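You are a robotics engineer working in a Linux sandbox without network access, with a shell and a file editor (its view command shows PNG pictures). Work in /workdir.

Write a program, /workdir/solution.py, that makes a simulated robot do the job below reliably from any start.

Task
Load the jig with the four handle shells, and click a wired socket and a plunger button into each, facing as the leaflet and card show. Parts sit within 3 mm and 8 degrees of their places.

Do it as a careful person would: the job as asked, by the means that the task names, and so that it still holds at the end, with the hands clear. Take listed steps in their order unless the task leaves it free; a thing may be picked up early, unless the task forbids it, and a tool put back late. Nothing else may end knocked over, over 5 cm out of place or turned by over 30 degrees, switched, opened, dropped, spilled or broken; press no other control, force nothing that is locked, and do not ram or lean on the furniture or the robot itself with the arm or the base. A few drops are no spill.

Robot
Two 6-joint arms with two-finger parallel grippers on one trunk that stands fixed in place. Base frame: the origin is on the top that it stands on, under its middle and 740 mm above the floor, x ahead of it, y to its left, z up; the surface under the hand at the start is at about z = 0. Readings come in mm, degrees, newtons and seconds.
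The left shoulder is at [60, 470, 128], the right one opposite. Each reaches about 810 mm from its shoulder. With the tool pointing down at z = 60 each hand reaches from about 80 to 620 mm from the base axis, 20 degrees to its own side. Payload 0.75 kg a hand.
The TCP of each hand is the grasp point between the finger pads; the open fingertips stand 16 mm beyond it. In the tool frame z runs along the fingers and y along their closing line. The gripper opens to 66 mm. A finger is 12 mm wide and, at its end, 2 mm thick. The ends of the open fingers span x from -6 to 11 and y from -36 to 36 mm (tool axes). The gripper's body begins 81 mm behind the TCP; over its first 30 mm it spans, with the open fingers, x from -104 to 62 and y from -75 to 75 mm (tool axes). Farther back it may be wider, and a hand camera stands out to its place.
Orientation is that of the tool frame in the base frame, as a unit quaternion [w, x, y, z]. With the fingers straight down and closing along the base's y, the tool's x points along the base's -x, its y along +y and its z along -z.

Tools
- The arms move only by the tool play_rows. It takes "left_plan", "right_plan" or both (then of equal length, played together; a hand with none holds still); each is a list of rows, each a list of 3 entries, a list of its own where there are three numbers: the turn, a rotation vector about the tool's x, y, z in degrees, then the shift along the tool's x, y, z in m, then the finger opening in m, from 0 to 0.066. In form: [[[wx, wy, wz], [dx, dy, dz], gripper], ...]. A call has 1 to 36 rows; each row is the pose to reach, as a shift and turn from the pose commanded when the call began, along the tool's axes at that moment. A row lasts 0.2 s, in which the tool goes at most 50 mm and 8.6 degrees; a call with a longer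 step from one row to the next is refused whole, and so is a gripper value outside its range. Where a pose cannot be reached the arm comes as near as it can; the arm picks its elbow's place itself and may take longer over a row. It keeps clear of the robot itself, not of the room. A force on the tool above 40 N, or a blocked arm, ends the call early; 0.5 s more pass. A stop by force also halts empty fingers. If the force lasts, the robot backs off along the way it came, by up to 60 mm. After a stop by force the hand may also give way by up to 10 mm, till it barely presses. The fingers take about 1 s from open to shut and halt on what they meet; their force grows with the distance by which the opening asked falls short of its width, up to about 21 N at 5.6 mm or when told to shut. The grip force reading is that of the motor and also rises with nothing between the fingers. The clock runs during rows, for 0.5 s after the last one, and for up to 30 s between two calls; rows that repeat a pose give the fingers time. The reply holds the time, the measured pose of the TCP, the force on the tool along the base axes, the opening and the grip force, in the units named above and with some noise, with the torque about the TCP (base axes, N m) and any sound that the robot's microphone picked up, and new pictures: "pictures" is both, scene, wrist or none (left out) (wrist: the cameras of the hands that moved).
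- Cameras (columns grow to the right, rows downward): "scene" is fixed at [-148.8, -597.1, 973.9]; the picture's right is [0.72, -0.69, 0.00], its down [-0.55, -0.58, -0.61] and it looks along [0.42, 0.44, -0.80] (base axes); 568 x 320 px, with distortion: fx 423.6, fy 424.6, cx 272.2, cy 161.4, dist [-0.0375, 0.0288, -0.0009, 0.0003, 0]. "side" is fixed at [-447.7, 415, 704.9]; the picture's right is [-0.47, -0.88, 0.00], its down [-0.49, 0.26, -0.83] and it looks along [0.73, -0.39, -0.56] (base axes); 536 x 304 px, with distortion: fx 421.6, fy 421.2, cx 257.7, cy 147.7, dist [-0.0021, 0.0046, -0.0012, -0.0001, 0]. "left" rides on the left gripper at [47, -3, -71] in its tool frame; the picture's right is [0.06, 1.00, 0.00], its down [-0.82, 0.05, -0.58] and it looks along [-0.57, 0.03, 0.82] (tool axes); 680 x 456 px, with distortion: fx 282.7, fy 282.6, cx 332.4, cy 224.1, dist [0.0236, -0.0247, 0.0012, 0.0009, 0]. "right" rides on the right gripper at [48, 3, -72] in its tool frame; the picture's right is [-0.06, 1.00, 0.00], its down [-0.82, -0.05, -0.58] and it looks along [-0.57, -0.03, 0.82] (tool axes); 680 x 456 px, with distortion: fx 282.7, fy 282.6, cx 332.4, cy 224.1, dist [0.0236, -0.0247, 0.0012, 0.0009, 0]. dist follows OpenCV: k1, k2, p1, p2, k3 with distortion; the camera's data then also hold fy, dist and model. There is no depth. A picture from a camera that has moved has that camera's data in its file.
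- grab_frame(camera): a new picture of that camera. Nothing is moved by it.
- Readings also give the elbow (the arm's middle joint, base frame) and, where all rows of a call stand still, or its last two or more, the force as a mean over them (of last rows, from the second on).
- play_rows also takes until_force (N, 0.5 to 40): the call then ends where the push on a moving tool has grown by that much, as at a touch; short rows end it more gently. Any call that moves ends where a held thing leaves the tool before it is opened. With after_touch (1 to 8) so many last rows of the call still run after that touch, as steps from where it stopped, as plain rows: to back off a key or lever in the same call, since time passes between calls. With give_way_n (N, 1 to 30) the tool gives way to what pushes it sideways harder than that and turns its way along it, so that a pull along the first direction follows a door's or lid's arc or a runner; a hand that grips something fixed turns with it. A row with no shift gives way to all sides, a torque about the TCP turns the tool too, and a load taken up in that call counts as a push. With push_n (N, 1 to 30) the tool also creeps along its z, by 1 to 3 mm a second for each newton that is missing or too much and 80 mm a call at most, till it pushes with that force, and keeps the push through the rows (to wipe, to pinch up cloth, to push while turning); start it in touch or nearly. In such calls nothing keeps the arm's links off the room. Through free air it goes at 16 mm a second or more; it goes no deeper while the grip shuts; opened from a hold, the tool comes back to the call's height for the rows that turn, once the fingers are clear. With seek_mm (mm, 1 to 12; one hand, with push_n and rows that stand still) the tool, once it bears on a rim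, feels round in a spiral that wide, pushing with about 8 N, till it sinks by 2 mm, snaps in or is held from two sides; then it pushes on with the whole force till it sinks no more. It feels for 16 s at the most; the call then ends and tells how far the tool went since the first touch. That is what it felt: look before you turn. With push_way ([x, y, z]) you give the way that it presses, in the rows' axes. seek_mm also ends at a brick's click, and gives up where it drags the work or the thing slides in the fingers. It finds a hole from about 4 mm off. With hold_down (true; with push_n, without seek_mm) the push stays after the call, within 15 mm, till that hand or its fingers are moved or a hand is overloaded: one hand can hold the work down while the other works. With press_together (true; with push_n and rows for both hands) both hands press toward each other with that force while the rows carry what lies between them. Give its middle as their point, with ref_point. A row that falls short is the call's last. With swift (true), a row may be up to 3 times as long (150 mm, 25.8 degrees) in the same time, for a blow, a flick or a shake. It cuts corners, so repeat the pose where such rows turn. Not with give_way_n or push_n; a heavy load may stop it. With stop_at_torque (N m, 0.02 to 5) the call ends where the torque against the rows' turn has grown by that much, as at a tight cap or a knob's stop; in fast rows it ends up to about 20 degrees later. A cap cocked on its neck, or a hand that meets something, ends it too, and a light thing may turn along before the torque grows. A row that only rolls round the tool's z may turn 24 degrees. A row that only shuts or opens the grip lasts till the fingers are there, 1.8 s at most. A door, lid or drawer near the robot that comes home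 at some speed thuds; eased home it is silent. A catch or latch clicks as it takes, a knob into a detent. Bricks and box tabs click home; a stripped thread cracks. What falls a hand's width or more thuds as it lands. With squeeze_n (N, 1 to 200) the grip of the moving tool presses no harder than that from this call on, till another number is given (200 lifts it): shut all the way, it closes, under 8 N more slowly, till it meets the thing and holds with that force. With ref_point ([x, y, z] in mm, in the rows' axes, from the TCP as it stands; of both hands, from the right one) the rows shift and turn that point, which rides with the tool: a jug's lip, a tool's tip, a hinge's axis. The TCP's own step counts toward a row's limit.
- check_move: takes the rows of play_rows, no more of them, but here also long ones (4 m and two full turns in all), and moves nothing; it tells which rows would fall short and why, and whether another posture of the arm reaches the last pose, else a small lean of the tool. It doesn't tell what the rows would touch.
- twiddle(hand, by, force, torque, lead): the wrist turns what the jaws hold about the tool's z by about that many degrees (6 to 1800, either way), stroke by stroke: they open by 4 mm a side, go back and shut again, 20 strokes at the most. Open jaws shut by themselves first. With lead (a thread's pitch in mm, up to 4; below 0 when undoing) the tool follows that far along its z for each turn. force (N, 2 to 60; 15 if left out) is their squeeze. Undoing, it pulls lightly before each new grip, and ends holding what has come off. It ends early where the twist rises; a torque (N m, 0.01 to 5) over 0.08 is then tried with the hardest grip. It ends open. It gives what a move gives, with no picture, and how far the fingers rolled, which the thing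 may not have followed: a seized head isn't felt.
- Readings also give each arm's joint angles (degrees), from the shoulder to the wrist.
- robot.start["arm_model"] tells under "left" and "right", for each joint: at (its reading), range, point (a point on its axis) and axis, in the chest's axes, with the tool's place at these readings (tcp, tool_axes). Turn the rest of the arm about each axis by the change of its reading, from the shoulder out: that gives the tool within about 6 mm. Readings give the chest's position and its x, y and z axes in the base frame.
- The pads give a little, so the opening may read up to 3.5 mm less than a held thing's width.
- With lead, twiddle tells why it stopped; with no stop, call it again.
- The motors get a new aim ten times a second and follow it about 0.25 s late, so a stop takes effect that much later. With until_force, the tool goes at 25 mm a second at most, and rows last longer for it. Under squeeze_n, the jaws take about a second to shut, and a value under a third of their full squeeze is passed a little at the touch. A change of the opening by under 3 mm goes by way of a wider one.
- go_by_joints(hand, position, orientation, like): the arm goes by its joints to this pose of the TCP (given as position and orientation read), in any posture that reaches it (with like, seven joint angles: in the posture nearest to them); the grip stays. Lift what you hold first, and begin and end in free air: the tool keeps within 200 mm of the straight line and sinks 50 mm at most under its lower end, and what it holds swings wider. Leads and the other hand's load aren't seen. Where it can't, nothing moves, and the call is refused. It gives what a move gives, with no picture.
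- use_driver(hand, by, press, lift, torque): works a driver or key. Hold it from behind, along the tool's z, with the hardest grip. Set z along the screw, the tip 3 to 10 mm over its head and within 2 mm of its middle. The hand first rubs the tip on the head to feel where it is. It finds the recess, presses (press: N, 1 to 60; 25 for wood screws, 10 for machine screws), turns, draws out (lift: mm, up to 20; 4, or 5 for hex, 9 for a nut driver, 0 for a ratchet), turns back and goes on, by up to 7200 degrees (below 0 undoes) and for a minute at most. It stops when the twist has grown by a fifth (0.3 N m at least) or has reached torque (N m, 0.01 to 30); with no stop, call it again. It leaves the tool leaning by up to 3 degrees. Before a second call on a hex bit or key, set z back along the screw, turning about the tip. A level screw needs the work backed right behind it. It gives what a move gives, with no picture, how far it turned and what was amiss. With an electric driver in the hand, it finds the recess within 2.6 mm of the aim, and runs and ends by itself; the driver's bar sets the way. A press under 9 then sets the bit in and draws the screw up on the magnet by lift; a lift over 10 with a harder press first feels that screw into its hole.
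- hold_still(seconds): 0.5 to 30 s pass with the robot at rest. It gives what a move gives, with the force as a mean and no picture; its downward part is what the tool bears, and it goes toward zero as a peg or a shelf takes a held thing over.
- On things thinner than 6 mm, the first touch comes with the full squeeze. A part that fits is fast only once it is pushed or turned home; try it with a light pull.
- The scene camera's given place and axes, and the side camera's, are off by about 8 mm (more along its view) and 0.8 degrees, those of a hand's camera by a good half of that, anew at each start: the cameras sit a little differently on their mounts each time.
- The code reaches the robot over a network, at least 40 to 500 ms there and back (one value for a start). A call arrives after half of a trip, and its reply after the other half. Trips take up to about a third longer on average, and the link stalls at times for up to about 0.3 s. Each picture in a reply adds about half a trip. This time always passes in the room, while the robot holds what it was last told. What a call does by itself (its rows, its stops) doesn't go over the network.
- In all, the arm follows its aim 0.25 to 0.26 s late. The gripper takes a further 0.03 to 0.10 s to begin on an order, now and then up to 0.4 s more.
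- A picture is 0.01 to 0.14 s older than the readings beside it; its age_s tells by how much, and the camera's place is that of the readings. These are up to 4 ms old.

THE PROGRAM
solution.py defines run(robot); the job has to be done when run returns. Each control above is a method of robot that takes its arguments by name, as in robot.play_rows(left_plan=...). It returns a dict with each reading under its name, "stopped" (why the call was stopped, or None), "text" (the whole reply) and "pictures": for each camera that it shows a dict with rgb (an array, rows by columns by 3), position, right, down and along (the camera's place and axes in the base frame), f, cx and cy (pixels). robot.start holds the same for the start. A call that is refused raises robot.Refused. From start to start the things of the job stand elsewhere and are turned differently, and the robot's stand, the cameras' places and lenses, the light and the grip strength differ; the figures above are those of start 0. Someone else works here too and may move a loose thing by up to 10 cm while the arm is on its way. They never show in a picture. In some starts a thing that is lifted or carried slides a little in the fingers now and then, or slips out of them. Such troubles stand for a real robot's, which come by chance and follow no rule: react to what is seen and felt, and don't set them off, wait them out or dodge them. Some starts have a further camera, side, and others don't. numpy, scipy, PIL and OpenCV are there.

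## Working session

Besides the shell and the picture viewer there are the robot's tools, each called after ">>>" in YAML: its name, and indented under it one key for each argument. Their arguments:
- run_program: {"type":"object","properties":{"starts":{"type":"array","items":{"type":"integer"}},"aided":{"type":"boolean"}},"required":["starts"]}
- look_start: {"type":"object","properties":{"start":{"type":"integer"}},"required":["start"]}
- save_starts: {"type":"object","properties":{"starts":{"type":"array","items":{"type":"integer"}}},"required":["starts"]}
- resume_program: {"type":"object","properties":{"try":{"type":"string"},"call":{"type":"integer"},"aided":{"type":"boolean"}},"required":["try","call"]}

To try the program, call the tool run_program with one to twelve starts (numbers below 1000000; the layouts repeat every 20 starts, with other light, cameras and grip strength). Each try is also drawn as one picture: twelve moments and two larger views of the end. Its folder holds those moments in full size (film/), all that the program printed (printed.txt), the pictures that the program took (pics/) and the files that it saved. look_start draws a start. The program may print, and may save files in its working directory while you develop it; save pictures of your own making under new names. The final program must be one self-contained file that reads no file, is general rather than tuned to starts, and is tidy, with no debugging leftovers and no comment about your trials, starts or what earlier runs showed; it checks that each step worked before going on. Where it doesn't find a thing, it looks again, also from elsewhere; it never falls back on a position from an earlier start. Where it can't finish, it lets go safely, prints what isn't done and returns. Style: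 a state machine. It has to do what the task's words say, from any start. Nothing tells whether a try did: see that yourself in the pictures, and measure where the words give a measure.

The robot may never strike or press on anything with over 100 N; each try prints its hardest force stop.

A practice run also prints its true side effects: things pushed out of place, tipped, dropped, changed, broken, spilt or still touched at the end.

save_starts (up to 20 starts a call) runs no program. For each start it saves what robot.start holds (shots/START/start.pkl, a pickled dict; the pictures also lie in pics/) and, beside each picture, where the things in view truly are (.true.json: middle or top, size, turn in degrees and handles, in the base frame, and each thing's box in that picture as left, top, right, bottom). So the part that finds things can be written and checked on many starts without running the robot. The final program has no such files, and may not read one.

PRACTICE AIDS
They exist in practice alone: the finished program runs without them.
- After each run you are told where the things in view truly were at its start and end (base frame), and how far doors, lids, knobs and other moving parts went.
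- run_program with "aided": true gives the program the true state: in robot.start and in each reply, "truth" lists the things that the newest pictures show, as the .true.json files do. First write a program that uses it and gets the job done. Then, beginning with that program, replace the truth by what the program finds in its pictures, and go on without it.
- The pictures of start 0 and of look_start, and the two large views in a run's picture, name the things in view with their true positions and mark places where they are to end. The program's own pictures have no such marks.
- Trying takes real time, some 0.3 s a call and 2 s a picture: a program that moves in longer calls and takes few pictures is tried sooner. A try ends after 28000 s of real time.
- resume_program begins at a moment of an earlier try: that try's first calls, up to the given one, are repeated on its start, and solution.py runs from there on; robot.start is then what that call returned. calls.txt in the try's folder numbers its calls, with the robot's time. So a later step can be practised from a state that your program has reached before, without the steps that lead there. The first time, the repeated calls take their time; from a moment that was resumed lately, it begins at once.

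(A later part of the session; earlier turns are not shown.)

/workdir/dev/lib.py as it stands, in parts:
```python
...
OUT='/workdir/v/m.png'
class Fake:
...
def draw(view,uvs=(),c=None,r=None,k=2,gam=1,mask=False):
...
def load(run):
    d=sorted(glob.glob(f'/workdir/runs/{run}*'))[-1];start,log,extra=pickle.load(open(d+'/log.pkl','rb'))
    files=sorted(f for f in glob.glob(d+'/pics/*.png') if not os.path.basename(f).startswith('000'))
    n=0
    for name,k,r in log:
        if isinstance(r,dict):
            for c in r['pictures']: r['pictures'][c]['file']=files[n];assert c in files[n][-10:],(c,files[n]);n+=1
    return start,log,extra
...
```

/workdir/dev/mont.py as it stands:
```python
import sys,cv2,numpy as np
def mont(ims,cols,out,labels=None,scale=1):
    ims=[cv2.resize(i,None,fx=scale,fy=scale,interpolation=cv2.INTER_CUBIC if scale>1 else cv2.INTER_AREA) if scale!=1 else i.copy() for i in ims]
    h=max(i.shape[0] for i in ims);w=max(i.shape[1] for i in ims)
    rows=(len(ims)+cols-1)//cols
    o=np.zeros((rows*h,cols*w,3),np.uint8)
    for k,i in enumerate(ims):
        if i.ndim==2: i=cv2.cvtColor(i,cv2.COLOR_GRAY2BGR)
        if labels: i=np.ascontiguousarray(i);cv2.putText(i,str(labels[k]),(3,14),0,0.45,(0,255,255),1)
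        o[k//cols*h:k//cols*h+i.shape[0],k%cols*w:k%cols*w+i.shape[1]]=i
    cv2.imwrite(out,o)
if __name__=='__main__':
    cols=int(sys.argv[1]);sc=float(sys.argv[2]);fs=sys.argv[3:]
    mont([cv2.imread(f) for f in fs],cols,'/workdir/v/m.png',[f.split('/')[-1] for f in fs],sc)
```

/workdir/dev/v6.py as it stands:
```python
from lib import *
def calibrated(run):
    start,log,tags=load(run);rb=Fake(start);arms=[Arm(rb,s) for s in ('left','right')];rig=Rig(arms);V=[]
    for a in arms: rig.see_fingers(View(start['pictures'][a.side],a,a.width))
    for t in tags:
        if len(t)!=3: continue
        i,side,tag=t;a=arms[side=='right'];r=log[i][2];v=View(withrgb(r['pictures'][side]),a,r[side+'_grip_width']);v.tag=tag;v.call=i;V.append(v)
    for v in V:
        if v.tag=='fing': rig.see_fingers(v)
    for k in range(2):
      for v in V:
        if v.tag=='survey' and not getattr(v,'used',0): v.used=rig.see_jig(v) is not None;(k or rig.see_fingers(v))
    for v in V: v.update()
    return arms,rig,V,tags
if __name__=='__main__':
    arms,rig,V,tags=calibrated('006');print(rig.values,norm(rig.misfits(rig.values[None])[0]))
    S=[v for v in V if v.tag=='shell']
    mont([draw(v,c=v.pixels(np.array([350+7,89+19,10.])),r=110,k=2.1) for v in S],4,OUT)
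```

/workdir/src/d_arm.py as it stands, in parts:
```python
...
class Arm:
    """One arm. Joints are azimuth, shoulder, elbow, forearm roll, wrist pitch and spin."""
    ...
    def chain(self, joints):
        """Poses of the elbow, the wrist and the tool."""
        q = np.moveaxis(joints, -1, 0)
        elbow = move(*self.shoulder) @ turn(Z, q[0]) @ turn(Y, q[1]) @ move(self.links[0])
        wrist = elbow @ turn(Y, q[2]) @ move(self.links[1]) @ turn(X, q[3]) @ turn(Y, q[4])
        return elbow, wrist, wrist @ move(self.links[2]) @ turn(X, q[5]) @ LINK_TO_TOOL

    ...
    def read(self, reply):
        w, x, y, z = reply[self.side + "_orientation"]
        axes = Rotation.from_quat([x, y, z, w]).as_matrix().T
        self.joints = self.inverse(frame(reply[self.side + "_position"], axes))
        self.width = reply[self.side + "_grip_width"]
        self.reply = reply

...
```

View /workdir/start0/pics/000_scene.png

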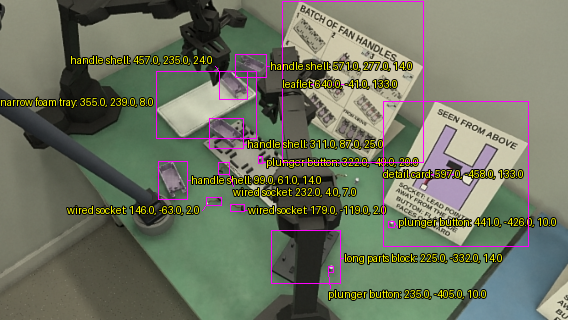

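```bash
cd /workdir/dev; cat > d1.py <<'E'
from lib import *
start,log,tags=load('007');a=Arm(Fake(start),'right')
last=None
for t in tags:
    if t[0]!='mark': continue
    r=log[t[2]-1][2];a.read(r);p=a.chain(a.joints)[2][:3,3];c=a.chain(t[3])[2][:3,3]
    print(t[1],'%.1f'%r['time'],'cmd',t[3],'lag',a.joints-t[3],'pos',p,'err',p-c, r['right_joint angles'] if t[1]=='tiny' else '')
E
python d1.py
```

```text
tiny 113.3 cmd [ 67.98 -50.5   69.45  -2.01  70.91  69.56] lag [ 0.08 -0.28 -0.14 -0.53 -0.22  0.46] pos [247.4 -27.3  70.2] err [1.68 1.3  3.11] [68.1, 28.0, 0.0, 80.5, -2.5, 70.7, 69.9]
tiny 114.1 cmd [ 67.97 -50.5   69.45  -2.01  70.91  69.56] lag [ 0.11 -0.2  -0.14 -0.57 -0.2   0.51] pos [247.2 -27.4  69.5] err [1.47 1.2  2.43] [68.1, 28.0, 0.0, 80.6, -2.5, 70.7, 69.9]
tiny 114.9 cmd [ 67.97 -50.5   69.45  -2.    70.91  69.56] lag [ 0.11 -0.2  -0.08 -0.57 -0.26  0.51] pos [247.2 -27.5  69.2] err [1.46 1.1  2.12] [68.0, 28.0, 0.0, 80.6, -2.5, 70.7, 69.9]
tiny 115.8 cmd [ 67.97 -50.5   69.45  -2.    70.91  69.56] lag [ 0.11 -0.22  0.01 -0.57 -0.32  0.51] pos [247.1 -27.7  69. ] err [1.35 0.92 1.91] [68.0, 28.0, 0.0, 80.6, -2.5, 70.7, 69.9]
tiny 116.6 cmd [ 67.97 -50.51  69.45  -2.01  70.91  69.56] lag [ 0.11 -0.27  0.05 -0.57 -0.32  0.5 ] pos [247.1 -27.9  69.2] err [1.31 0.73 2.08] [68.0, 28.1, 0.0, 80.7, -2.5, 70.7, 69.9]
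tiny 117.4 cmd [ 67.97 -50.51  69.45  -2.    70.91  69.56] lag [ 0.08 -0.16 -0.11 -0.5  -0.12  0.45] pos [247.1 -27.9  69.1] err [1.35 0.71 1.96] [68.0, 28.1, 0.0, 80.7, -2.5, 70.7, 69.9]
tiny 118.2 cmd [ 67.97 -50.51  69.45  -2.    70.91  69.56] lag [ 0.09 -0.18 -0.06 -0.5  -0.15  0.46] pos [247. -28.  69.] err [1.24 0.6  1.83] [68.0, 28.1, 0.0, 80.7, -2.5, 70.7, 69.9]
tiny 119.0 cmd [ 67.97 -50.51  69.45  -2.    70.91  69.56] lag [ 0.08 -0.18 -0.01 -0.51 -0.19  0.45] pos [247.  -28.1  68.8] err [1.24 0.5  1.62] [68.0, 28.1, 0.0, 80.7, -2.5, 70.7, 69.9]
tiny 119.8 cmd [ 67.97 -50.51  69.45  -2.    70.91  69.56] lag [ 0.09 -0.18  0.01 -0.5  -0.21  0.47] pos [246.9 -28.1  68.7] err [1.15 0.51 1.53] [68.0, 28.1, 0.0, 80.7, -2.5, 70.7, 69.9]
tiny 120.6 cmd [ 67.97 -50.52  69.45  -2.    70.91  69.56] lag [ 0.07 -0.2   0.08 -0.5  -0.26  0.45] pos [247.  -28.3  68.5] err [1.26 0.3  1.33] [68.0, 28.1, 0.0, 80.7, -2.5, 70.7, 69.9]
j0 121.5 cmd [ 68.04 -50.52  69.45  -2.    70.91  69.56] lag [ 0.   -0.19  0.09 -0.5  -0.28  0.45] pos [247.  -28.3  68.4] err [1.8  0.08 1.23] 
j0 122.3 cmd [ 68.11 -50.52  69.45  -2.    70.91  69.56] lag [-0.06 -0.12  0.02 -0.55 -0.16  0.48] pos [247.  -28.4  68.2] err [ 2.34 -0.25  1.03] 
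j0 123.1 cmd [ 68.18 -50.52  69.45  -2.    70.91  69.56] lag [-0.12 -0.13  0.03 -0.55 -0.17  0.49] pos [246.9 -28.4  68.2] err [ 2.78 -0.48  1.03] 
j0 123.9 cmd [ 68.25 -50.52  69.45  -2.    70.91  69.56] lag [-0.15 -0.11  0.01 -0.48 -0.03  0.26] pos [246.3 -28.6  68.1] err [ 2.72 -0.9   0.93] 
j0 124.7 cmd [ 68.32 -50.52  69.45  -2.    70.91  69.56] lag [-0.16 -0.1  -0.03 -0.48 -0.    0.22] pos [245.8 -28.3  68.2] err [ 2.76 -0.82  1.03] 
j0 125.5 cmd [ 68.39 -50.52  69.45  -2.    70.91  69.56] lag [-0.15 -0.05 -0.07 -0.48 -0.    0.29] pos [245.3 -27.9  68. ] err [ 2.8  -0.65  0.83] 
j0 126.4 cmd [ 68.46 -50.52  69.45  -2.    70.91  69.56] lag [-0.14 -0.07 -0.04 -0.48 -0.01  0.26] pos [244.6 -27.7  68. ] err [ 2.64 -0.67  0.83] 
j0 127.2 cmd [ 68.53 -50.52  69.45  -2.    70.91  69.56] lag [-0.15 -0.12  0.05 -0.43 -0.16  0.19] pos [244.1 -27.4  68. ] err [ 2.68 -0.59  0.83] 
j0 128.0 cmd [ 68.6  -50.52  69.45  -2.    70.91  69.56] lag [-0.14 -0.1   0.05 -0.44 -0.18  0.27] pos [243.5 -27.1  67.8] err [ 2.63 -0.51  0.63] 
j0 128.8 cmd [ 68.67 -50.52  69.45  -2.    70.91  69.56] lag [-0.15 -0.14  0.12 -0.44 -0.21  0.22] pos [242.9 -27.1  67.8] err [ 2.57 -0.73  0.63] 
j0 129.6 cmd [ 68.74 -50.52  69.45  -2.    70.91  69.56] lag [-0.13 -0.02 -0.04 -0.48 -0.06  0.21] pos [242.4 -26.7  67.6] err [ 2.61 -0.55  0.43] 
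j0 130.4 cmd [ 68.81 -50.52  69.45  -2.    70.91  69.56] lag [-0.2  -0.   -0.01 -0.48 -0.11  0.21] pos [242.4 -26.7  67.3] err [ 3.15 -0.77  0.13] 
j0 131.2 cmd [ 68.88 -50.52  69.45  -2.    70.91  69.56] lag [-0.1  -0.01 -0.02 -0.48 -0.09  0.26] pos [241.1 -26.2  67.4] err [ 2.4  -0.49  0.23] 
j0 132.0 cmd [ 68.95 -50.52  69.45  -2.    70.91  69.56] lag [-0.11 -0.06  0.1  -0.44 -0.27  0.2 ] pos [240.5 -25.9  67.2] err [ 2.34 -0.41  0.03] 
j0 132.8 cmd [ 69.02 -50.52  69.45  -2.    70.91  69.56] lag [-0.14 -0.06  0.11 -0.44 -0.27  0.13] pos [240.2 -25.8  67.2] err [ 2.58 -0.53  0.03] 
j0 133.7 cmd [ 69.09 -50.52  69.45  -2.    70.91  69.56] lag [-0.21 -0.06  0.12 -0.44 -0.29  0.13] pos [240.2 -25.8  67.1] err [ 3.13 -0.74 -0.07] 
j0 134.5 cmd [ 69.16 -50.52  69.45  -2.    70.91  69.56] lag [-0.12 -0.07  0.16 -0.44 -0.31  0.29] pos [238.9 -25.4  67. ] err [ 2.37 -0.56 -0.17] 
j0 135.3 cmd [ 69.23 -50.52  69.45  -2.    70.91  69.56] lag [-0.18  0.01  0.03 -0.48 -0.15  0.19] pos [239.  -25.4  67. ] err [ 3.01 -0.78 -0.17] 
j0 136.1 cmd [ 69.16 -50.52  69.45  -2.    70.91  69.56] lag [-0.1   0.01  0.05 -0.48 -0.17  0.2 ] pos [238.9 -25.4  66.9] err [ 2.37 -0.56 -0.27] 
j0 137.1 cmd [ 69.09 -50.52  69.45  -2.    70.91  69.56] lag [-0.06  0.05 -0.06 -0.45  0.15  0.05] pos [238.8 -26.   67.1] err [ 1.73 -0.94 -0.07] 
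j0 137.9 cmd [ 69.02 -50.52  69.45  -2.    70.91  69.56] lag [ 0.03  0.03  0.01 -0.56  0.07  0.1 ] pos [239.  -26.1  67. ] err [ 1.38 -0.83 -0.17] 
j0 138.8 cmd [ 68.95 -50.52  69.45  -2.    70.91  69.56] lag [ 0.1   0.03  0.01 -0.56  0.07  0.1 ] pos [239.  -26.1  67. ] err [ 0.84 -0.61 -0.17] 
j0 139.6 cmd [ 68.88 -50.52  69.45  -2.    70.91  69.56] lag [ 0.16  0.04  0.   -0.56  0.06  0.09] pos [239.1 -26.1  66.9] err [ 0.4  -0.39 -0.27] 
j0 140.4 cmd [ 68.81 -50.52  69.45  -2.    70.91  69.56] lag [ 0.23  0.03 -0.   -0.56  0.07  0.09] pos [239.1 -26.1  67. ] err [-0.15 -0.17 -0.17] 
j0 141.2 cmd [ 68.74 -50.52  69.45  -2.    70.91  69.56] lag [ 0.24  0.04  0.   -0.56  0.06  0.26] pos [239.6 -26.3  66.9] err [-0.19 -0.15 -0.27] 
j0 142.0 cmd [ 68.67 -50.52  69.45  -2.    70.91  69.56] lag [ 0.3   0.08 -0.07 -0.56  0.09  0.25] pos [239.7 -26.1  66.9] err [-0.63  0.27 -0.27] 
j0 142.8 cmd [ 68.6  -50.52  69.45  -2.    70.91  69.56] lag [ 0.25  0.05 -0.04 -0.52 -0.02  0.23] pos [240.6 -26.2  67. ] err [-0.27  0.39 -0.17] 
j0 143.7 cmd [ 68.53 -50.52  69.45  -2.    70.91  69.56] lag [ 0.33  0.03  0.   -0.64 -0.07  0.4 ] pos [240.9 -26.3  67. ] err [-0.52  0.51 -0.17] 
j0 144.5 cmd [ 68.46 -50.52  69.45  -2.    70.91  69.56] lag [ 0.35  0.05 -0.   -0.68  0.02  0.36] pos [241.3 -26.8  66.9] err [-0.66  0.23 -0.27] 
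j0 145.3 cmd [ 68.39 -50.52  69.45  -2.    70.91  69.56] lag [ 0.22  0.02  0.02 -0.68  0.02  0.39] pos [242.8 -27.5  67. ] err [ 0.3  -0.25 -0.17] 
j2 146.1 cmd [ 68.39 -50.52  69.57  -2.    70.91  69.56] lag [ 0.21  0.03 -0.12 -0.68  0.03  0.38] pos [242.9 -27.5  67. ] err [0.63 0.33 0.42] 
j2 147.0 cmd [ 68.39 -50.52  69.69  -2.    70.91  69.56] lag [ 0.16  0.05 -0.23 -0.56  0.04  0.18] pos [242.9 -27.6  66.8] err [0.86 0.81 0.81] 
j2 147.8 cmd [ 68.39 -50.52  69.81  -2.    70.91  69.56] lag [ 0.18  0.04 -0.32 -0.56  0.01  0.2 ] pos [242.7 -27.6  66.7] err [0.89 1.39 1.31] 
j2 148.6 cmd [ 68.39 -50.52  69.93  -2.    70.91  69.56] lag [ 0.18  0.03 -0.4  -0.56 -0.02  0.2 ] pos [242.7 -27.7  66.6] err [1.12 1.87 1.8 ] 
j2 149.4 cmd [ 68.39 -50.52  70.05  -2.    70.91  69.56] lag [ 0.08  0.08 -0.51 -0.49  0.07  0.19] pos [243.1 -28.3  66.1] err [1.75 1.86 1.89] 
j2 150.2 cmd [ 68.39 -50.52  70.17  -2.    70.91  69.56] lag [-0.    0.05 -0.15 -0.47 -0.12  0.23] pos [243.  -30.2  64. ] err [1.88 0.54 0.38] 
j2 151.2 cmd [ 68.39 -50.52  70.29  -2.    70.91  69.56] lag [-0.04  0.03 -0.19 -0.47 -0.18  0.2 ] pos [243.2 -30.5  63.8] err [2.32 0.83 0.76] 
j2 152.1 cmd [ 68.39 -50.52  70.41  -2.    70.91  69.56] lag [-0.04  0.12 -0.08 -0.45 -0.25  0.07] pos [242.8 -31.5  61.9] err [ 2.15  0.42 -0.55] 
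j2 152.8 cmd [ 68.39 -50.52  70.53  -2.    70.91  69.56] lag [-0.08  0.12 -0.14 -0.34 -0.27  0.12] pos [242.6 -31.7  61.6] err [ 2.18  0.8  -0.27] 
j2 153.7 cmd [ 68.39 -50.52  70.65  -2.    70.91  69.56] lag [-0.06  0.08  0.08 -0.43 -0.35  0.17] pos [242.2 -33.1  60.3] err [ 2.01 -0.01 -0.98] 
j2 154.5 cmd [ 68.39 -50.52  70.77  -2.    70.91  69.56] lag [-0.12  0.1   0.18 -0.52 -0.38  0.15] pos [242.5 -34.4  59.1] err [ 2.55 -0.72 -1.6 ] 
j2 155.3 cmd [ 68.39 -50.52  70.89  -2.    70.91  69.56] lag [-0.13  0.14  0.09 -0.49 -0.2   0.13] pos [242.2 -35.2  58.6] err [ 2.48 -0.93 -1.52] 
j2 156.1 cmd [ 68.39 -50.52  71.01  -2.    70.91  69.56] lag [-0.14  0.11  0.04 -0.49 -0.24  0.12] pos [242.2 -35.4  58.5] err [ 2.72 -0.53 -1.04] 
j2 156.9 cmd [ 68.39 -50.52  71.13  -2.    70.91  69.56] lag [-0.14  0.1  -0.05 -0.49 -0.27  0.12] pos [242.2 -35.5  58.4] err [ 2.95 -0.04 -0.56] 
j2 157.7 cmd [ 68.39 -50.52  71.25  -2.    70.91  69.56] lag [-0.1   0.12 -0.18 -0.53 -0.16  0.29] pos [241.9 -35.7  58.3] err [ 2.89  0.36 -0.09] 
j2 158.5 cmd [ 68.39 -50.52  71.37  -2.    70.91  69.56] lag [-0.19  0.05 -0.14 -0.38 -0.32  0.15] pos [242.  -36.   58.1] err [3.22 0.65 0.29] 
j2 159.3 cmd [ 68.39 -50.52  71.49  -2.    70.91  69.56] lag [-0.13  0.07 -0.09 -0.47 -0.3   0.24] pos [241.5 -36.9  57.1] err [ 2.96  0.35 -0.14] 
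j2 160.1 cmd [ 68.39 -50.52  71.61  -2.    70.91  69.56] lag [-0.18  0.06 -0.   -0.4  -0.35  0.06] pos [241.3 -37.8  56.2] err [ 3.    0.05 -0.46] 
j2 160.9 cmd [ 68.39 -50.52  71.49  -2.    70.91  69.56] lag [-0.18  0.11  0.05 -0.44 -0.23  0.19] pos [241.4 -38.   56.1] err [ 2.86 -0.75 -1.14] 
j2 161.8 cmd [ 68.39 -50.52  71.37  -2.    70.91  69.56] lag [-0.19  0.09  0.2  -0.44 -0.24  0.18] pos [241.4 -38.1  56.1] err [ 2.62 -1.45 -1.71] 
j2 162.6 cmd [ 68.39 -50.52  71.25  -2.    70.91  69.56] lag [-0.17  0.11  0.27 -0.49 -0.1   0.1 ] pos [241.3 -38.3  56.2] err [ 2.29 -2.24 -2.19] 
j2 163.4 cmd [ 68.39 -50.52  71.13  -2.    70.91  69.56] lag [-0.14  0.11  0.26 -0.52  0.15  0.24] pos [241.2 -38.4  56.9] err [ 1.95 -2.94 -2.06] 
j2 164.2 cmd [ 68.39 -50.52  71.01  -2.    70.91  69.56] lag [-0.15  0.14  0.29 -0.52  0.21  0.24] pos [241.3 -38.2  57.1] err [ 1.82 -3.33 -2.44] 
j2 165.0 cmd [ 68.39 -50.52  70.89  -2.    70.91  69.56] lag [-0.15  0.09  0.46 -0.48  0.09  0.1 ] pos [241.3 -38.   57.2] err [ 1.58 -3.73 -2.92] 
j2 165.8 cmd [ 68.39 -50.52  70.77  -2.    70.91  69.56] lag [-0.13  0.11  0.52 -0.44  0.02  0.11] pos [241.2 -37.4  57.3] err [ 1.25 -3.72 -3.4 ] 
j2 166.6 cmd [ 68.39 -50.52  70.65  -2.    70.91  69.56] lag [-0.09  0.09  0.33 -0.53 -0.04  0.17] pos [241.9 -35.6  59. ] err [ 1.71 -2.51 -2.28] 
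j2 167.4 cmd [ 68.39 -50.52  70.53  -2.    70.91  69.56] lag [-0.08  0.13  0.35 -0.53  0.02  0.18] pos [241.9 -35.3  59.2] err [ 1.48 -2.8  -2.67] 
j2 168.2 cmd [ 68.39 -50.52  70.41  -2.    70.91  69.56] lag [-0.09  0.11  0.42 -0.44 -0.12  0.15] pos [242.  -34.5  59.6] err [ 1.35 -2.58 -2.85] 
j2 169.1 cmd [ 68.39 -50.52  70.29  -2.    70.91  69.56] lag [-0.09  0.12  0.51 -0.44 -0.11  0.15] pos [242.  -34.4  59.6] err [ 1.12 -3.07 -3.44] 
j2 169.8 cmd [ 68.39 -50.52  70.17  -2.    70.91  69.56] lag [-0.04  0.13  0.55 -0.56 -0.08  0.23] pos [242.1 -34.1  59.9] err [ 0.98 -3.36 -3.72] 
j4 170.7 cmd [ 68.39 -50.52  70.17  -2.    71.03  69.56] lag [-0.06  0.14  0.52 -0.56 -0.18  0.21] pos [242.3 -34.1  60. ] err [ 1.33 -2.97 -3.63] 
j4 171.5 cmd [ 68.39 -50.52  70.17  -2.    71.15  69.56] lag [-0.06  0.17  0.43 -0.55 -0.24  0.2 ] pos [242.4 -33.9  60.2] err [ 1.58 -2.38 -3.43] 
j4 172.3 cmd [ 68.39 -50.52  70.17  -2.    71.27  69.56] lag [-0.08  0.12  0.52 -0.51 -0.5   0.18] pos [242.4 -33.8  60.2] err [ 1.73 -1.89 -3.44] 
j4 173.1 cmd [ 68.39 -50.52  70.17  -2.    71.39  69.56] lag [-0.09  0.14  0.29 -0.48 -0.16  0.14] pos [242.3 -34.2  61.1] err [ 1.78 -1.9  -2.55] 
j4 173.9 cmd [ 68.39 -50.52  70.17  -2.    71.51  69.56] lag [-0.04  0.13  0.3  -0.59 -0.31  0.23] pos [242.3 -34.1  61.2] err [ 1.93 -1.4  -2.45] 
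j4 174.7 cmd [ 68.39 -50.52  70.17  -2.    71.63  69.56] lag [-0.03  0.15  0.29 -0.57 -0.19  0.23] pos [241.8 -34.8  61.1] err [ 1.58 -1.71 -2.56] 
j4 175.5 cmd [ 68.39 -50.52  70.17  -2.    71.75  69.56] lag [-0.03  0.16  0.25 -0.56 -0.28  0.23] pos [241.8 -34.7  61.2] err [ 1.73 -1.22 -2.47] 
j4 176.3 cmd [ 68.39 -50.52  70.17  -2.    71.87  69.56] lag [-0.03  0.12  0.3  -0.57 -0.41  0.22] pos [241.8 -34.9  61.3] err [ 1.88 -1.03 -2.38] 
j4 177.2 cmd [ 68.39 -50.52  70.17  -2.    71.99  69.56] lag [-0.02  0.12  0.28 -0.56 -0.51  0.24] pos [241.7 -34.8  61.4] err [ 1.93 -0.54 -2.3 ] 
j4 178.0 cmd [ 68.39 -50.52  70.17  -2.    72.11  69.56] lag [-0.02  0.12  0.28 -0.56 -0.63  0.24] pos [241.7 -34.8  61.4] err [ 2.08 -0.15 -2.31] 
j4 178.9 cmd [ 68.39 -50.52  70.17  -2.    72.23  69.56] lag [-0.02  0.14  0.18 -0.51 -0.17  0.2 ] pos [241.  -36.2  61.7] err [ 1.53 -1.16 -2.02] 
j4 179.7 cmd [ 68.39 -50.52  70.17  -2.    72.35  69.56] lag [-0.04  0.15  0.15 -0.51 -0.27  0.18] pos [241.2 -36.2  61.8] err [ 1.88 -0.77 -1.94] 
j4 180.5 cmd [ 68.39 -50.52  70.17  -2.    72.47  69.56] lag [ 0.    0.12  0.2  -0.62 -0.45  0.26] pos [241.2 -36.2  61.8] err [ 2.03 -0.38 -1.95] 
j4 181.3 cmd [ 68.39 -50.52  70.17  -2.    72.59  69.56] lag [-0.05  0.13  0.18 -0.51 -0.52  0.17] pos [241.2 -36.3  61.8] err [ 2.18 -0.09 -1.97] 
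j4 182.1 cmd [ 68.39 -50.52  70.17  -2.    72.71  69.56] lag [-0.03  0.26  0.01 -0.49  0.02  0.17] pos [240.5 -37.7  61.7] err [ 1.63 -1.1  -2.08] 
j4 183.0 cmd [ 68.39 -50.52  70.17  -2.    72.83  69.56] lag [-0.06  0.18  0.11 -0.45 -0.23  0.13] pos [240.6 -37.7  61.8] err [ 1.88 -0.71 -2.  ] 
j4 183.8 cmd [ 68.39 -50.52  70.17  -2.    72.95  69.56] lag [-0.04  0.17  0.08 -0.54 -0.09  0.18] pos [240.4 -38.4  62.1] err [ 1.83 -1.02 -1.72] 
j4 184.6 cmd [ 68.39 -50.52  70.17  -2.    73.07  69.56] lag [-0.04  0.17  0.08 -0.54 -0.21  0.18] pos [240.4 -38.4  62.1] err [ 1.98 -0.63 -1.74] 
j4 185.4 cmd [ 68.39 -50.52  70.17  -2.    72.95  69.56] lag [-0.04  0.19  0.03 -0.54 -0.06  0.17] pos [240.5 -38.3  62.2] err [ 1.93 -0.92 -1.62] 
j4 186.2 cmd [ 68.39 -50.52  70.17  -2.    72.83  69.56] lag [-0.04  0.18  0.02 -0.54  0.08  0.17] pos [240.5 -38.3  62.3] err [ 1.78 -1.31 -1.5 ] 
j4 187.0 cmd [ 68.39 -50.52  70.17  -2.    72.71  69.56] lag [-0.04  0.19 -0.02 -0.54  0.23  0.17] pos [240.5 -38.2  62.4] err [ 1.63 -1.6  -1.38] 
j4 187.8 cmd [ 68.39 -50.52  70.17  -2.    72.59  69.56] lag [-0.01  0.19 -0.03 -0.56  0.1   0.21] pos [240.7 -37.3  62.4] err [ 1.68 -1.09 -1.37] 
j4 188.6 cmd [ 68.39 -50.52  70.17  -2.    72.47  69.56] lag [-0.04  0.2  -0.02 -0.52  0.1   0.17] pos [240.9 -37.   62.3] err [ 1.73 -1.18 -1.45] 
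j4 189.4 cmd [ 68.39 -50.52  70.17  -2.    72.35  69.56] lag [-0.03  0.21 -0.04 -0.52  0.23  0.18] pos [240.9 -36.9  62.3] err [ 1.58 -1.47 -1.44] 
j4 190.3 cmd [ 68.39 -50.52  70.17  -2.    72.23  69.56] lag [-0.03  0.22 -0.08 -0.52  0.38  0.18] pos [240.9 -36.8  62.4] err [ 1.43 -1.76 -1.32] 
j4 191.1 cmd [ 68.39 -50.52  70.17  -2.    72.11  69.56] lag [-0.04  0.17  0.   -0.55  0.21  0.19] pos [241.3 -36.3  62.4] err [ 1.68 -1.65 -1.31] 
j4 191.9 cmd [ 68.39 -50.52  70.17  -2.    71.99  69.56] lag [-0.06  0.12  0.09 -0.51  0.19  0.16] pos [241.3 -36.2  62.4] err [ 1.53 -1.94 -1.3 ] 
j4 192.7 cmd [ 68.39 -50.52  70.17  -2.    71.87  69.56] lag [-0.06  0.16  0.02 -0.51  0.34  0.16] pos [241.4 -36.   62.4] err [ 1.48 -2.13 -1.28] 
j4 193.5 cmd [ 68.39 -50.52  70.17  -2.    71.75  69.56] lag [-0.05  0.19 -0.12 -0.53  0.31  0.17] pos [241.9 -34.9  62.8] err [ 1.83 -1.42 -0.87] 
j4 194.3 cmd [ 68.39 -50.52  70.17  -2.    71.63  69.56] lag [-0.06  0.21 -0.16 -0.53  0.45  0.16] pos [242.  -34.8  62.8] err [ 1.78 -1.71 -0.86] 
z 195.6 cmd [ 68.39 -50.45  70.26  -2.    71.47  69.56] lag [-0.03  0.11 -0.19 -0.6   0.43  0.21] pos [242.1 -34.5  62.8] err [ 1.88 -1.41  0.14] 
z 196.8 cmd [ 68.39 -50.38  70.35  -2.01  71.31  69.57] lag [-0.04  0.08 -0.3  -0.56  0.47  0.19] pos [242.2 -34.   62.6] err [ 1.98 -0.91  0.94] 
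z 198.0 cmd [ 68.39 -50.31  70.43  -2.01  71.16  69.58] lag [-0.05 -0.04 -0.29 -0.51  0.47  0.16] pos [242.2 -33.9  62.5] err [ 1.98 -0.81  1.84] 
z 199.2 cmd [ 68.39 -50.24  70.52  -2.01  71.    69.58] lag [-0.01  0.01 -0.52 -0.58  0.5   0.22] pos [242.5 -32.9  62.2] err [2.28 0.19 2.54] 
z 200.4 cmd [ 68.39 -50.17  70.61  -2.01  70.85  69.59] lag [-0.03 -0.06 -0.45 -0.54  0.39  0.08] pos [242.5 -32.8  61.4] err [2.28 0.29 2.74] 
z 201.6 cmd [ 68.39 -50.1   70.69  -2.01  70.69  69.59] lag [-0.02 -0.18 -0.35 -0.57  0.16  0.22] pos [242.7 -32.4  60.9] err [2.48 0.69 3.24] 
z 202.8 cmd [ 68.39 -50.03  70.78  -2.02  70.54  69.6 ] lag [-0.01 -0.2  -0.48 -0.61  0.41  0.23] pos [242.7 -32.6  60.7] err [2.48 0.49 4.04] 
z 204.0 cmd [ 68.39 -49.96  70.86  -2.02  70.38  69.6 ] lag [-0.05 -0.3  -0.44 -0.52  0.27  0.17] pos [242.9 -32.2  60.4] err [2.68 0.89 4.74] 
z 205.2 cmd [ 68.39 -49.89  70.95  -2.02  70.23  69.61] lag [-0.08 -0.29 -0.58 -0.45  0.54  0.11] pos [242.8 -32.4  60. ] err [2.58 0.69 5.34] 
z 206.5 cmd [ 68.39 -49.82  71.03  -2.02  70.07  69.62] lag [-0.03 -0.41 -0.35 -0.52  0.28  0.19] pos [242.6 -32.5  58.8] err [2.38 0.59 5.14] 
z 207.7 cmd [ 68.39 -49.75  71.11  -2.02  69.92  69.62] lag [-0.04 -0.42 -0.31 -0.53  0.25  0.19] pos [242.6 -32.6  57.7] err [2.38 0.49 5.04] 
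z 208.9 cmd [ 68.39 -49.68  71.19  -2.03  69.76  69.63] lag [-0.05 -0.46 -0.25 -0.53  0.24  0.18] pos [242.6 -32.8  56.8] err [2.38 0.29 5.14] 
z 210.1 cmd [ 68.39 -49.6   71.27  -2.03  69.61  69.63] lag [-0.06 -0.38 -0.4  -0.45  0.45  0.14] pos [242.5 -32.8  55.8] err [2.28 0.29 5.14] 
z 211.3 cmd [ 68.39 -49.53  71.36  -2.03  69.46  69.64] lag [-0.07 -0.37 -0.33 -0.46  0.37  0.14] pos [242.5 -32.9  54.4] err [2.28 0.19 4.74] 
z 212.5 cmd [ 68.39 -49.46  71.43  -2.03  69.31  69.64] lag [-0.06 -0.42 -0.2  -0.53  0.15  0.18] pos [242.7 -32.8  53.2] err [2.48 0.29 4.54] 
z 213.7 cmd [ 68.39 -49.38  71.51  -2.03  69.15  69.65] lag [-0.06 -0.43 -0.27 -0.53  0.22  0.17] pos [242.8 -32.7  52.6] err [2.58 0.39 4.94] 
z 214.9 cmd [ 68.39 -49.31  71.59  -2.04  69.    69.66] lag [-0.08 -0.25 -0.32 -0.5   0.35  0.15] pos [242.7 -33.1  50.4] err [ 2.48 -0.01  3.74] 
z 216.1 cmd [ 68.39 -49.23  71.67  -2.04  68.85  69.66] lag [-0.06 -0.32 -0.36 -0.57  0.3   0.19] pos [242.9 -32.7  50.1] err [2.68 0.39 4.44] 
z 217.3 cmd [ 68.39 -49.16  71.75  -2.04  68.7   69.67] lag [-0.08 -0.41 -0.37 -0.49  0.19  0.14] pos [243.  -32.1  49.9] err [2.78 0.99 5.24] 
z 218.5 cmd [ 68.39 -49.08  71.82  -2.04  68.54  69.67] lag [-0.07 -0.48 -0.37 -0.49  0.27  0.15] pos [242.9 -32.2  49.5] err [2.68 0.89 5.84] 
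z 219.8 cmd [ 68.39 -49.01  71.9   -2.04  68.39  69.68] lag [-0.07 -0.43 -0.43 -0.49  0.28  0.15] pos [243.  -32.   48.4] err [2.78 1.09 5.74] 
z 221.1 cmd [ 68.39 -48.93  71.97  -2.05  68.24  69.69] lag [-0.11 -0.48 -0.36 -0.49  0.25  0.  ] pos [243.2 -32.3  47.4] err [2.98 0.79 5.74] 
z 222.3 cmd [ 68.39 -48.85  72.05  -2.05  68.09  69.69] lag [-0.05 -0.45 -0.4  -0.6   0.22  0.1 ] pos [243.2 -32.   46.4] err [2.98 1.09 5.74] 
z 223.5 cmd [ 68.39 -48.77  72.12  -2.05  67.94  69.7 ] lag [-0.09 -0.58 -0.15 -0.49  0.14  0.03] pos [242.8 -32.8  45.2] err [2.58 0.29 5.54] 
z 224.7 cmd [ 68.39 -48.7   72.19  -2.05  67.79  69.7 ] lag [-0.12 -0.54 -0.05 -0.42  0.14 -0.02] pos [242.6 -33.4  43.4] err [ 2.38 -0.31  4.74] 
z 225.9 cmd [ 68.39 -48.62  72.26  -2.06  67.64  69.71] lag [-0.07 -0.45 -0.14 -0.51  0.36  0.05] pos [242.4 -33.7  42.1] err [ 2.18 -0.61  4.44] 
z 227.2 cmd [ 68.39 -48.54  72.33  -2.06  67.49  69.71] lag [-0.1  -0.55 -0.12 -0.46  0.33  0.01] pos [242.5 -33.6  41.8] err [ 2.28 -0.51  5.14] 
z 228.4 cmd [ 68.39 -48.46  72.4   -2.06  67.34  69.72] lag [-0.13 -0.49 -0.16 -0.42  0.2  -0.03] pos [242.8 -33.1  40.5] err [ 2.58 -0.01  4.84] 
z 229.7 cmd [ 68.39 -48.38  72.47  -2.06  67.19  69.73] lag [-0.13 -0.53 -0.19 -0.42  0.28 -0.03] pos [242.8 -33.1  40. ] err [ 2.58 -0.01  5.34] 
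z 230.9 cmd [ 68.39 -48.3   72.54  -2.06  67.04  69.73] lag [-0.15 -0.5  -0.26 -0.42  0.31 -0.06] pos [243.1 -33.   39.1] err [2.88 0.09 5.44] 
dither 235.5 cmd [ 68.79 -50.98  69.55  -2.09  71.    70.46] lag [-0.03  0.58 -0.   -0.37 -0.16  0.02] pos [240.9 -27.   65.7] err [ 1.33 -0.54 -4.83] 
dither 240.1 cmd [ 68.08 -50.13  68.13  -2.09  71.57  69.75] lag [-0.19  0.38 -0.17 -0.51  0.25  0.1 ] pos [249.6 -26.2  68.3] err [ 2.91 -1.59 -2.23] 
dither 244.7 cmd [ 68.29 -51.54  70.49  -2.09  70.62  69.96] lag [-0.13  0.24  0.37 -0.68 -0.07  0.27] pos [244.7 -33.8  66.8] err [ 2.38 -3.   -3.73] 
dither 249.3 cmd [ 68.16 -50.25  68.32  -2.09  71.5   69.83] lag [-0.38  1.11 -0.02 -0.6   0.19 -0.15] pos [250.  -28.5  61.4] err [ 4.11 -3.59 -9.13] 
dither 253.9 cmd [ 67.5  -51.16  69.86  -2.09  70.87  69.17] lag [ 0.05  0.24  0.6  -0.46 -0.25  0.37] pos [249.2 -34.2  65.6] err [ 0.07 -2.69 -4.93] 
dither 258.5 cmd [ 68.37 -50.2   68.25  -2.09  71.53  70.04] lag [-0.18  0.5   0.48 -0.49 -0.26  0.13] pos [246.4 -27.1  64. ] err [ 2.08 -3.1  -6.53] 
dither 263.1 cmd [ 68.3  -50.78  69.23  -2.09  71.13  69.97] lag [-0.08  0.37  0.21 -0.63 -0.15  0.06] pos [245.9 -28.9  66.5] err [ 2.18 -1.84 -4.03] 
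dither 267.7 cmd [ 68.78 -50.92  69.45  -2.09  71.04  70.45] lag [-0.01  0.37 -0.1  -0.67  0.29  0.24] pos [241.6 -27.8  68. ] err [ 1.86 -1.62 -2.53] 
dither 272.4 cmd [ 67.86 -50.    67.92  -2.09  71.66  69.53] lag [-0.16  0.65  0.11 -0.49 -0.05  0.14] pos [251.  -26.8  64.6] err [ 2.32 -2.08 -5.93] 
dither 276.9 cmd [ 67.82 -50.32  68.45  -2.09  71.44  69.49] lag [-0.09  0.12  0.81 -0.34 -0.3   0.06] pos [248.8 -30.1  65.5] err [ 0.45 -3.71 -5.03] 
dither 281.6 cmd [ 68.58 -50.59  68.91  -2.09  71.26  70.25] lag [-0.22  0.06  0.35 -0.36 -0.01 -0.08] pos [244.1 -28.1  68.3] err [ 2.15 -2.86 -2.23] 
dither 286.2 cmd [ 68.64 -50.51  68.76  -2.09  71.32  70.31] lag [-0.03  0.06  0.68 -0.48 -0.37 -0.07] pos [242.5 -27.4  66.7] err [ 0.89 -2.79 -3.83] 
```

```bash
cd /workdir/dev; cat > n1.py <<'E'
from v6 import *
arms,rig,V,tags=calibrated('007');S=[v for v in V if v.tag=='nest']
print(rig.values,len(S))
mont([draw(v,k=1) for v in S[::2]],3,OUT,scale=.95)
E
python n1.py
```

```text
[213.64   5.25  -0.07   0.39  -0.18   0.27  -1.68   0.52   2.83  -2.45   1.65  -5.74  -0.    -0.11  -0.     0.05   1.98  -0.25  -0.37  -0.01   0.06   2.11   0.4   -2.05
   1.6   -0.37   8.09   0.55   0.13  -0.13  -0.05  -1.98  -0.24] 23
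```

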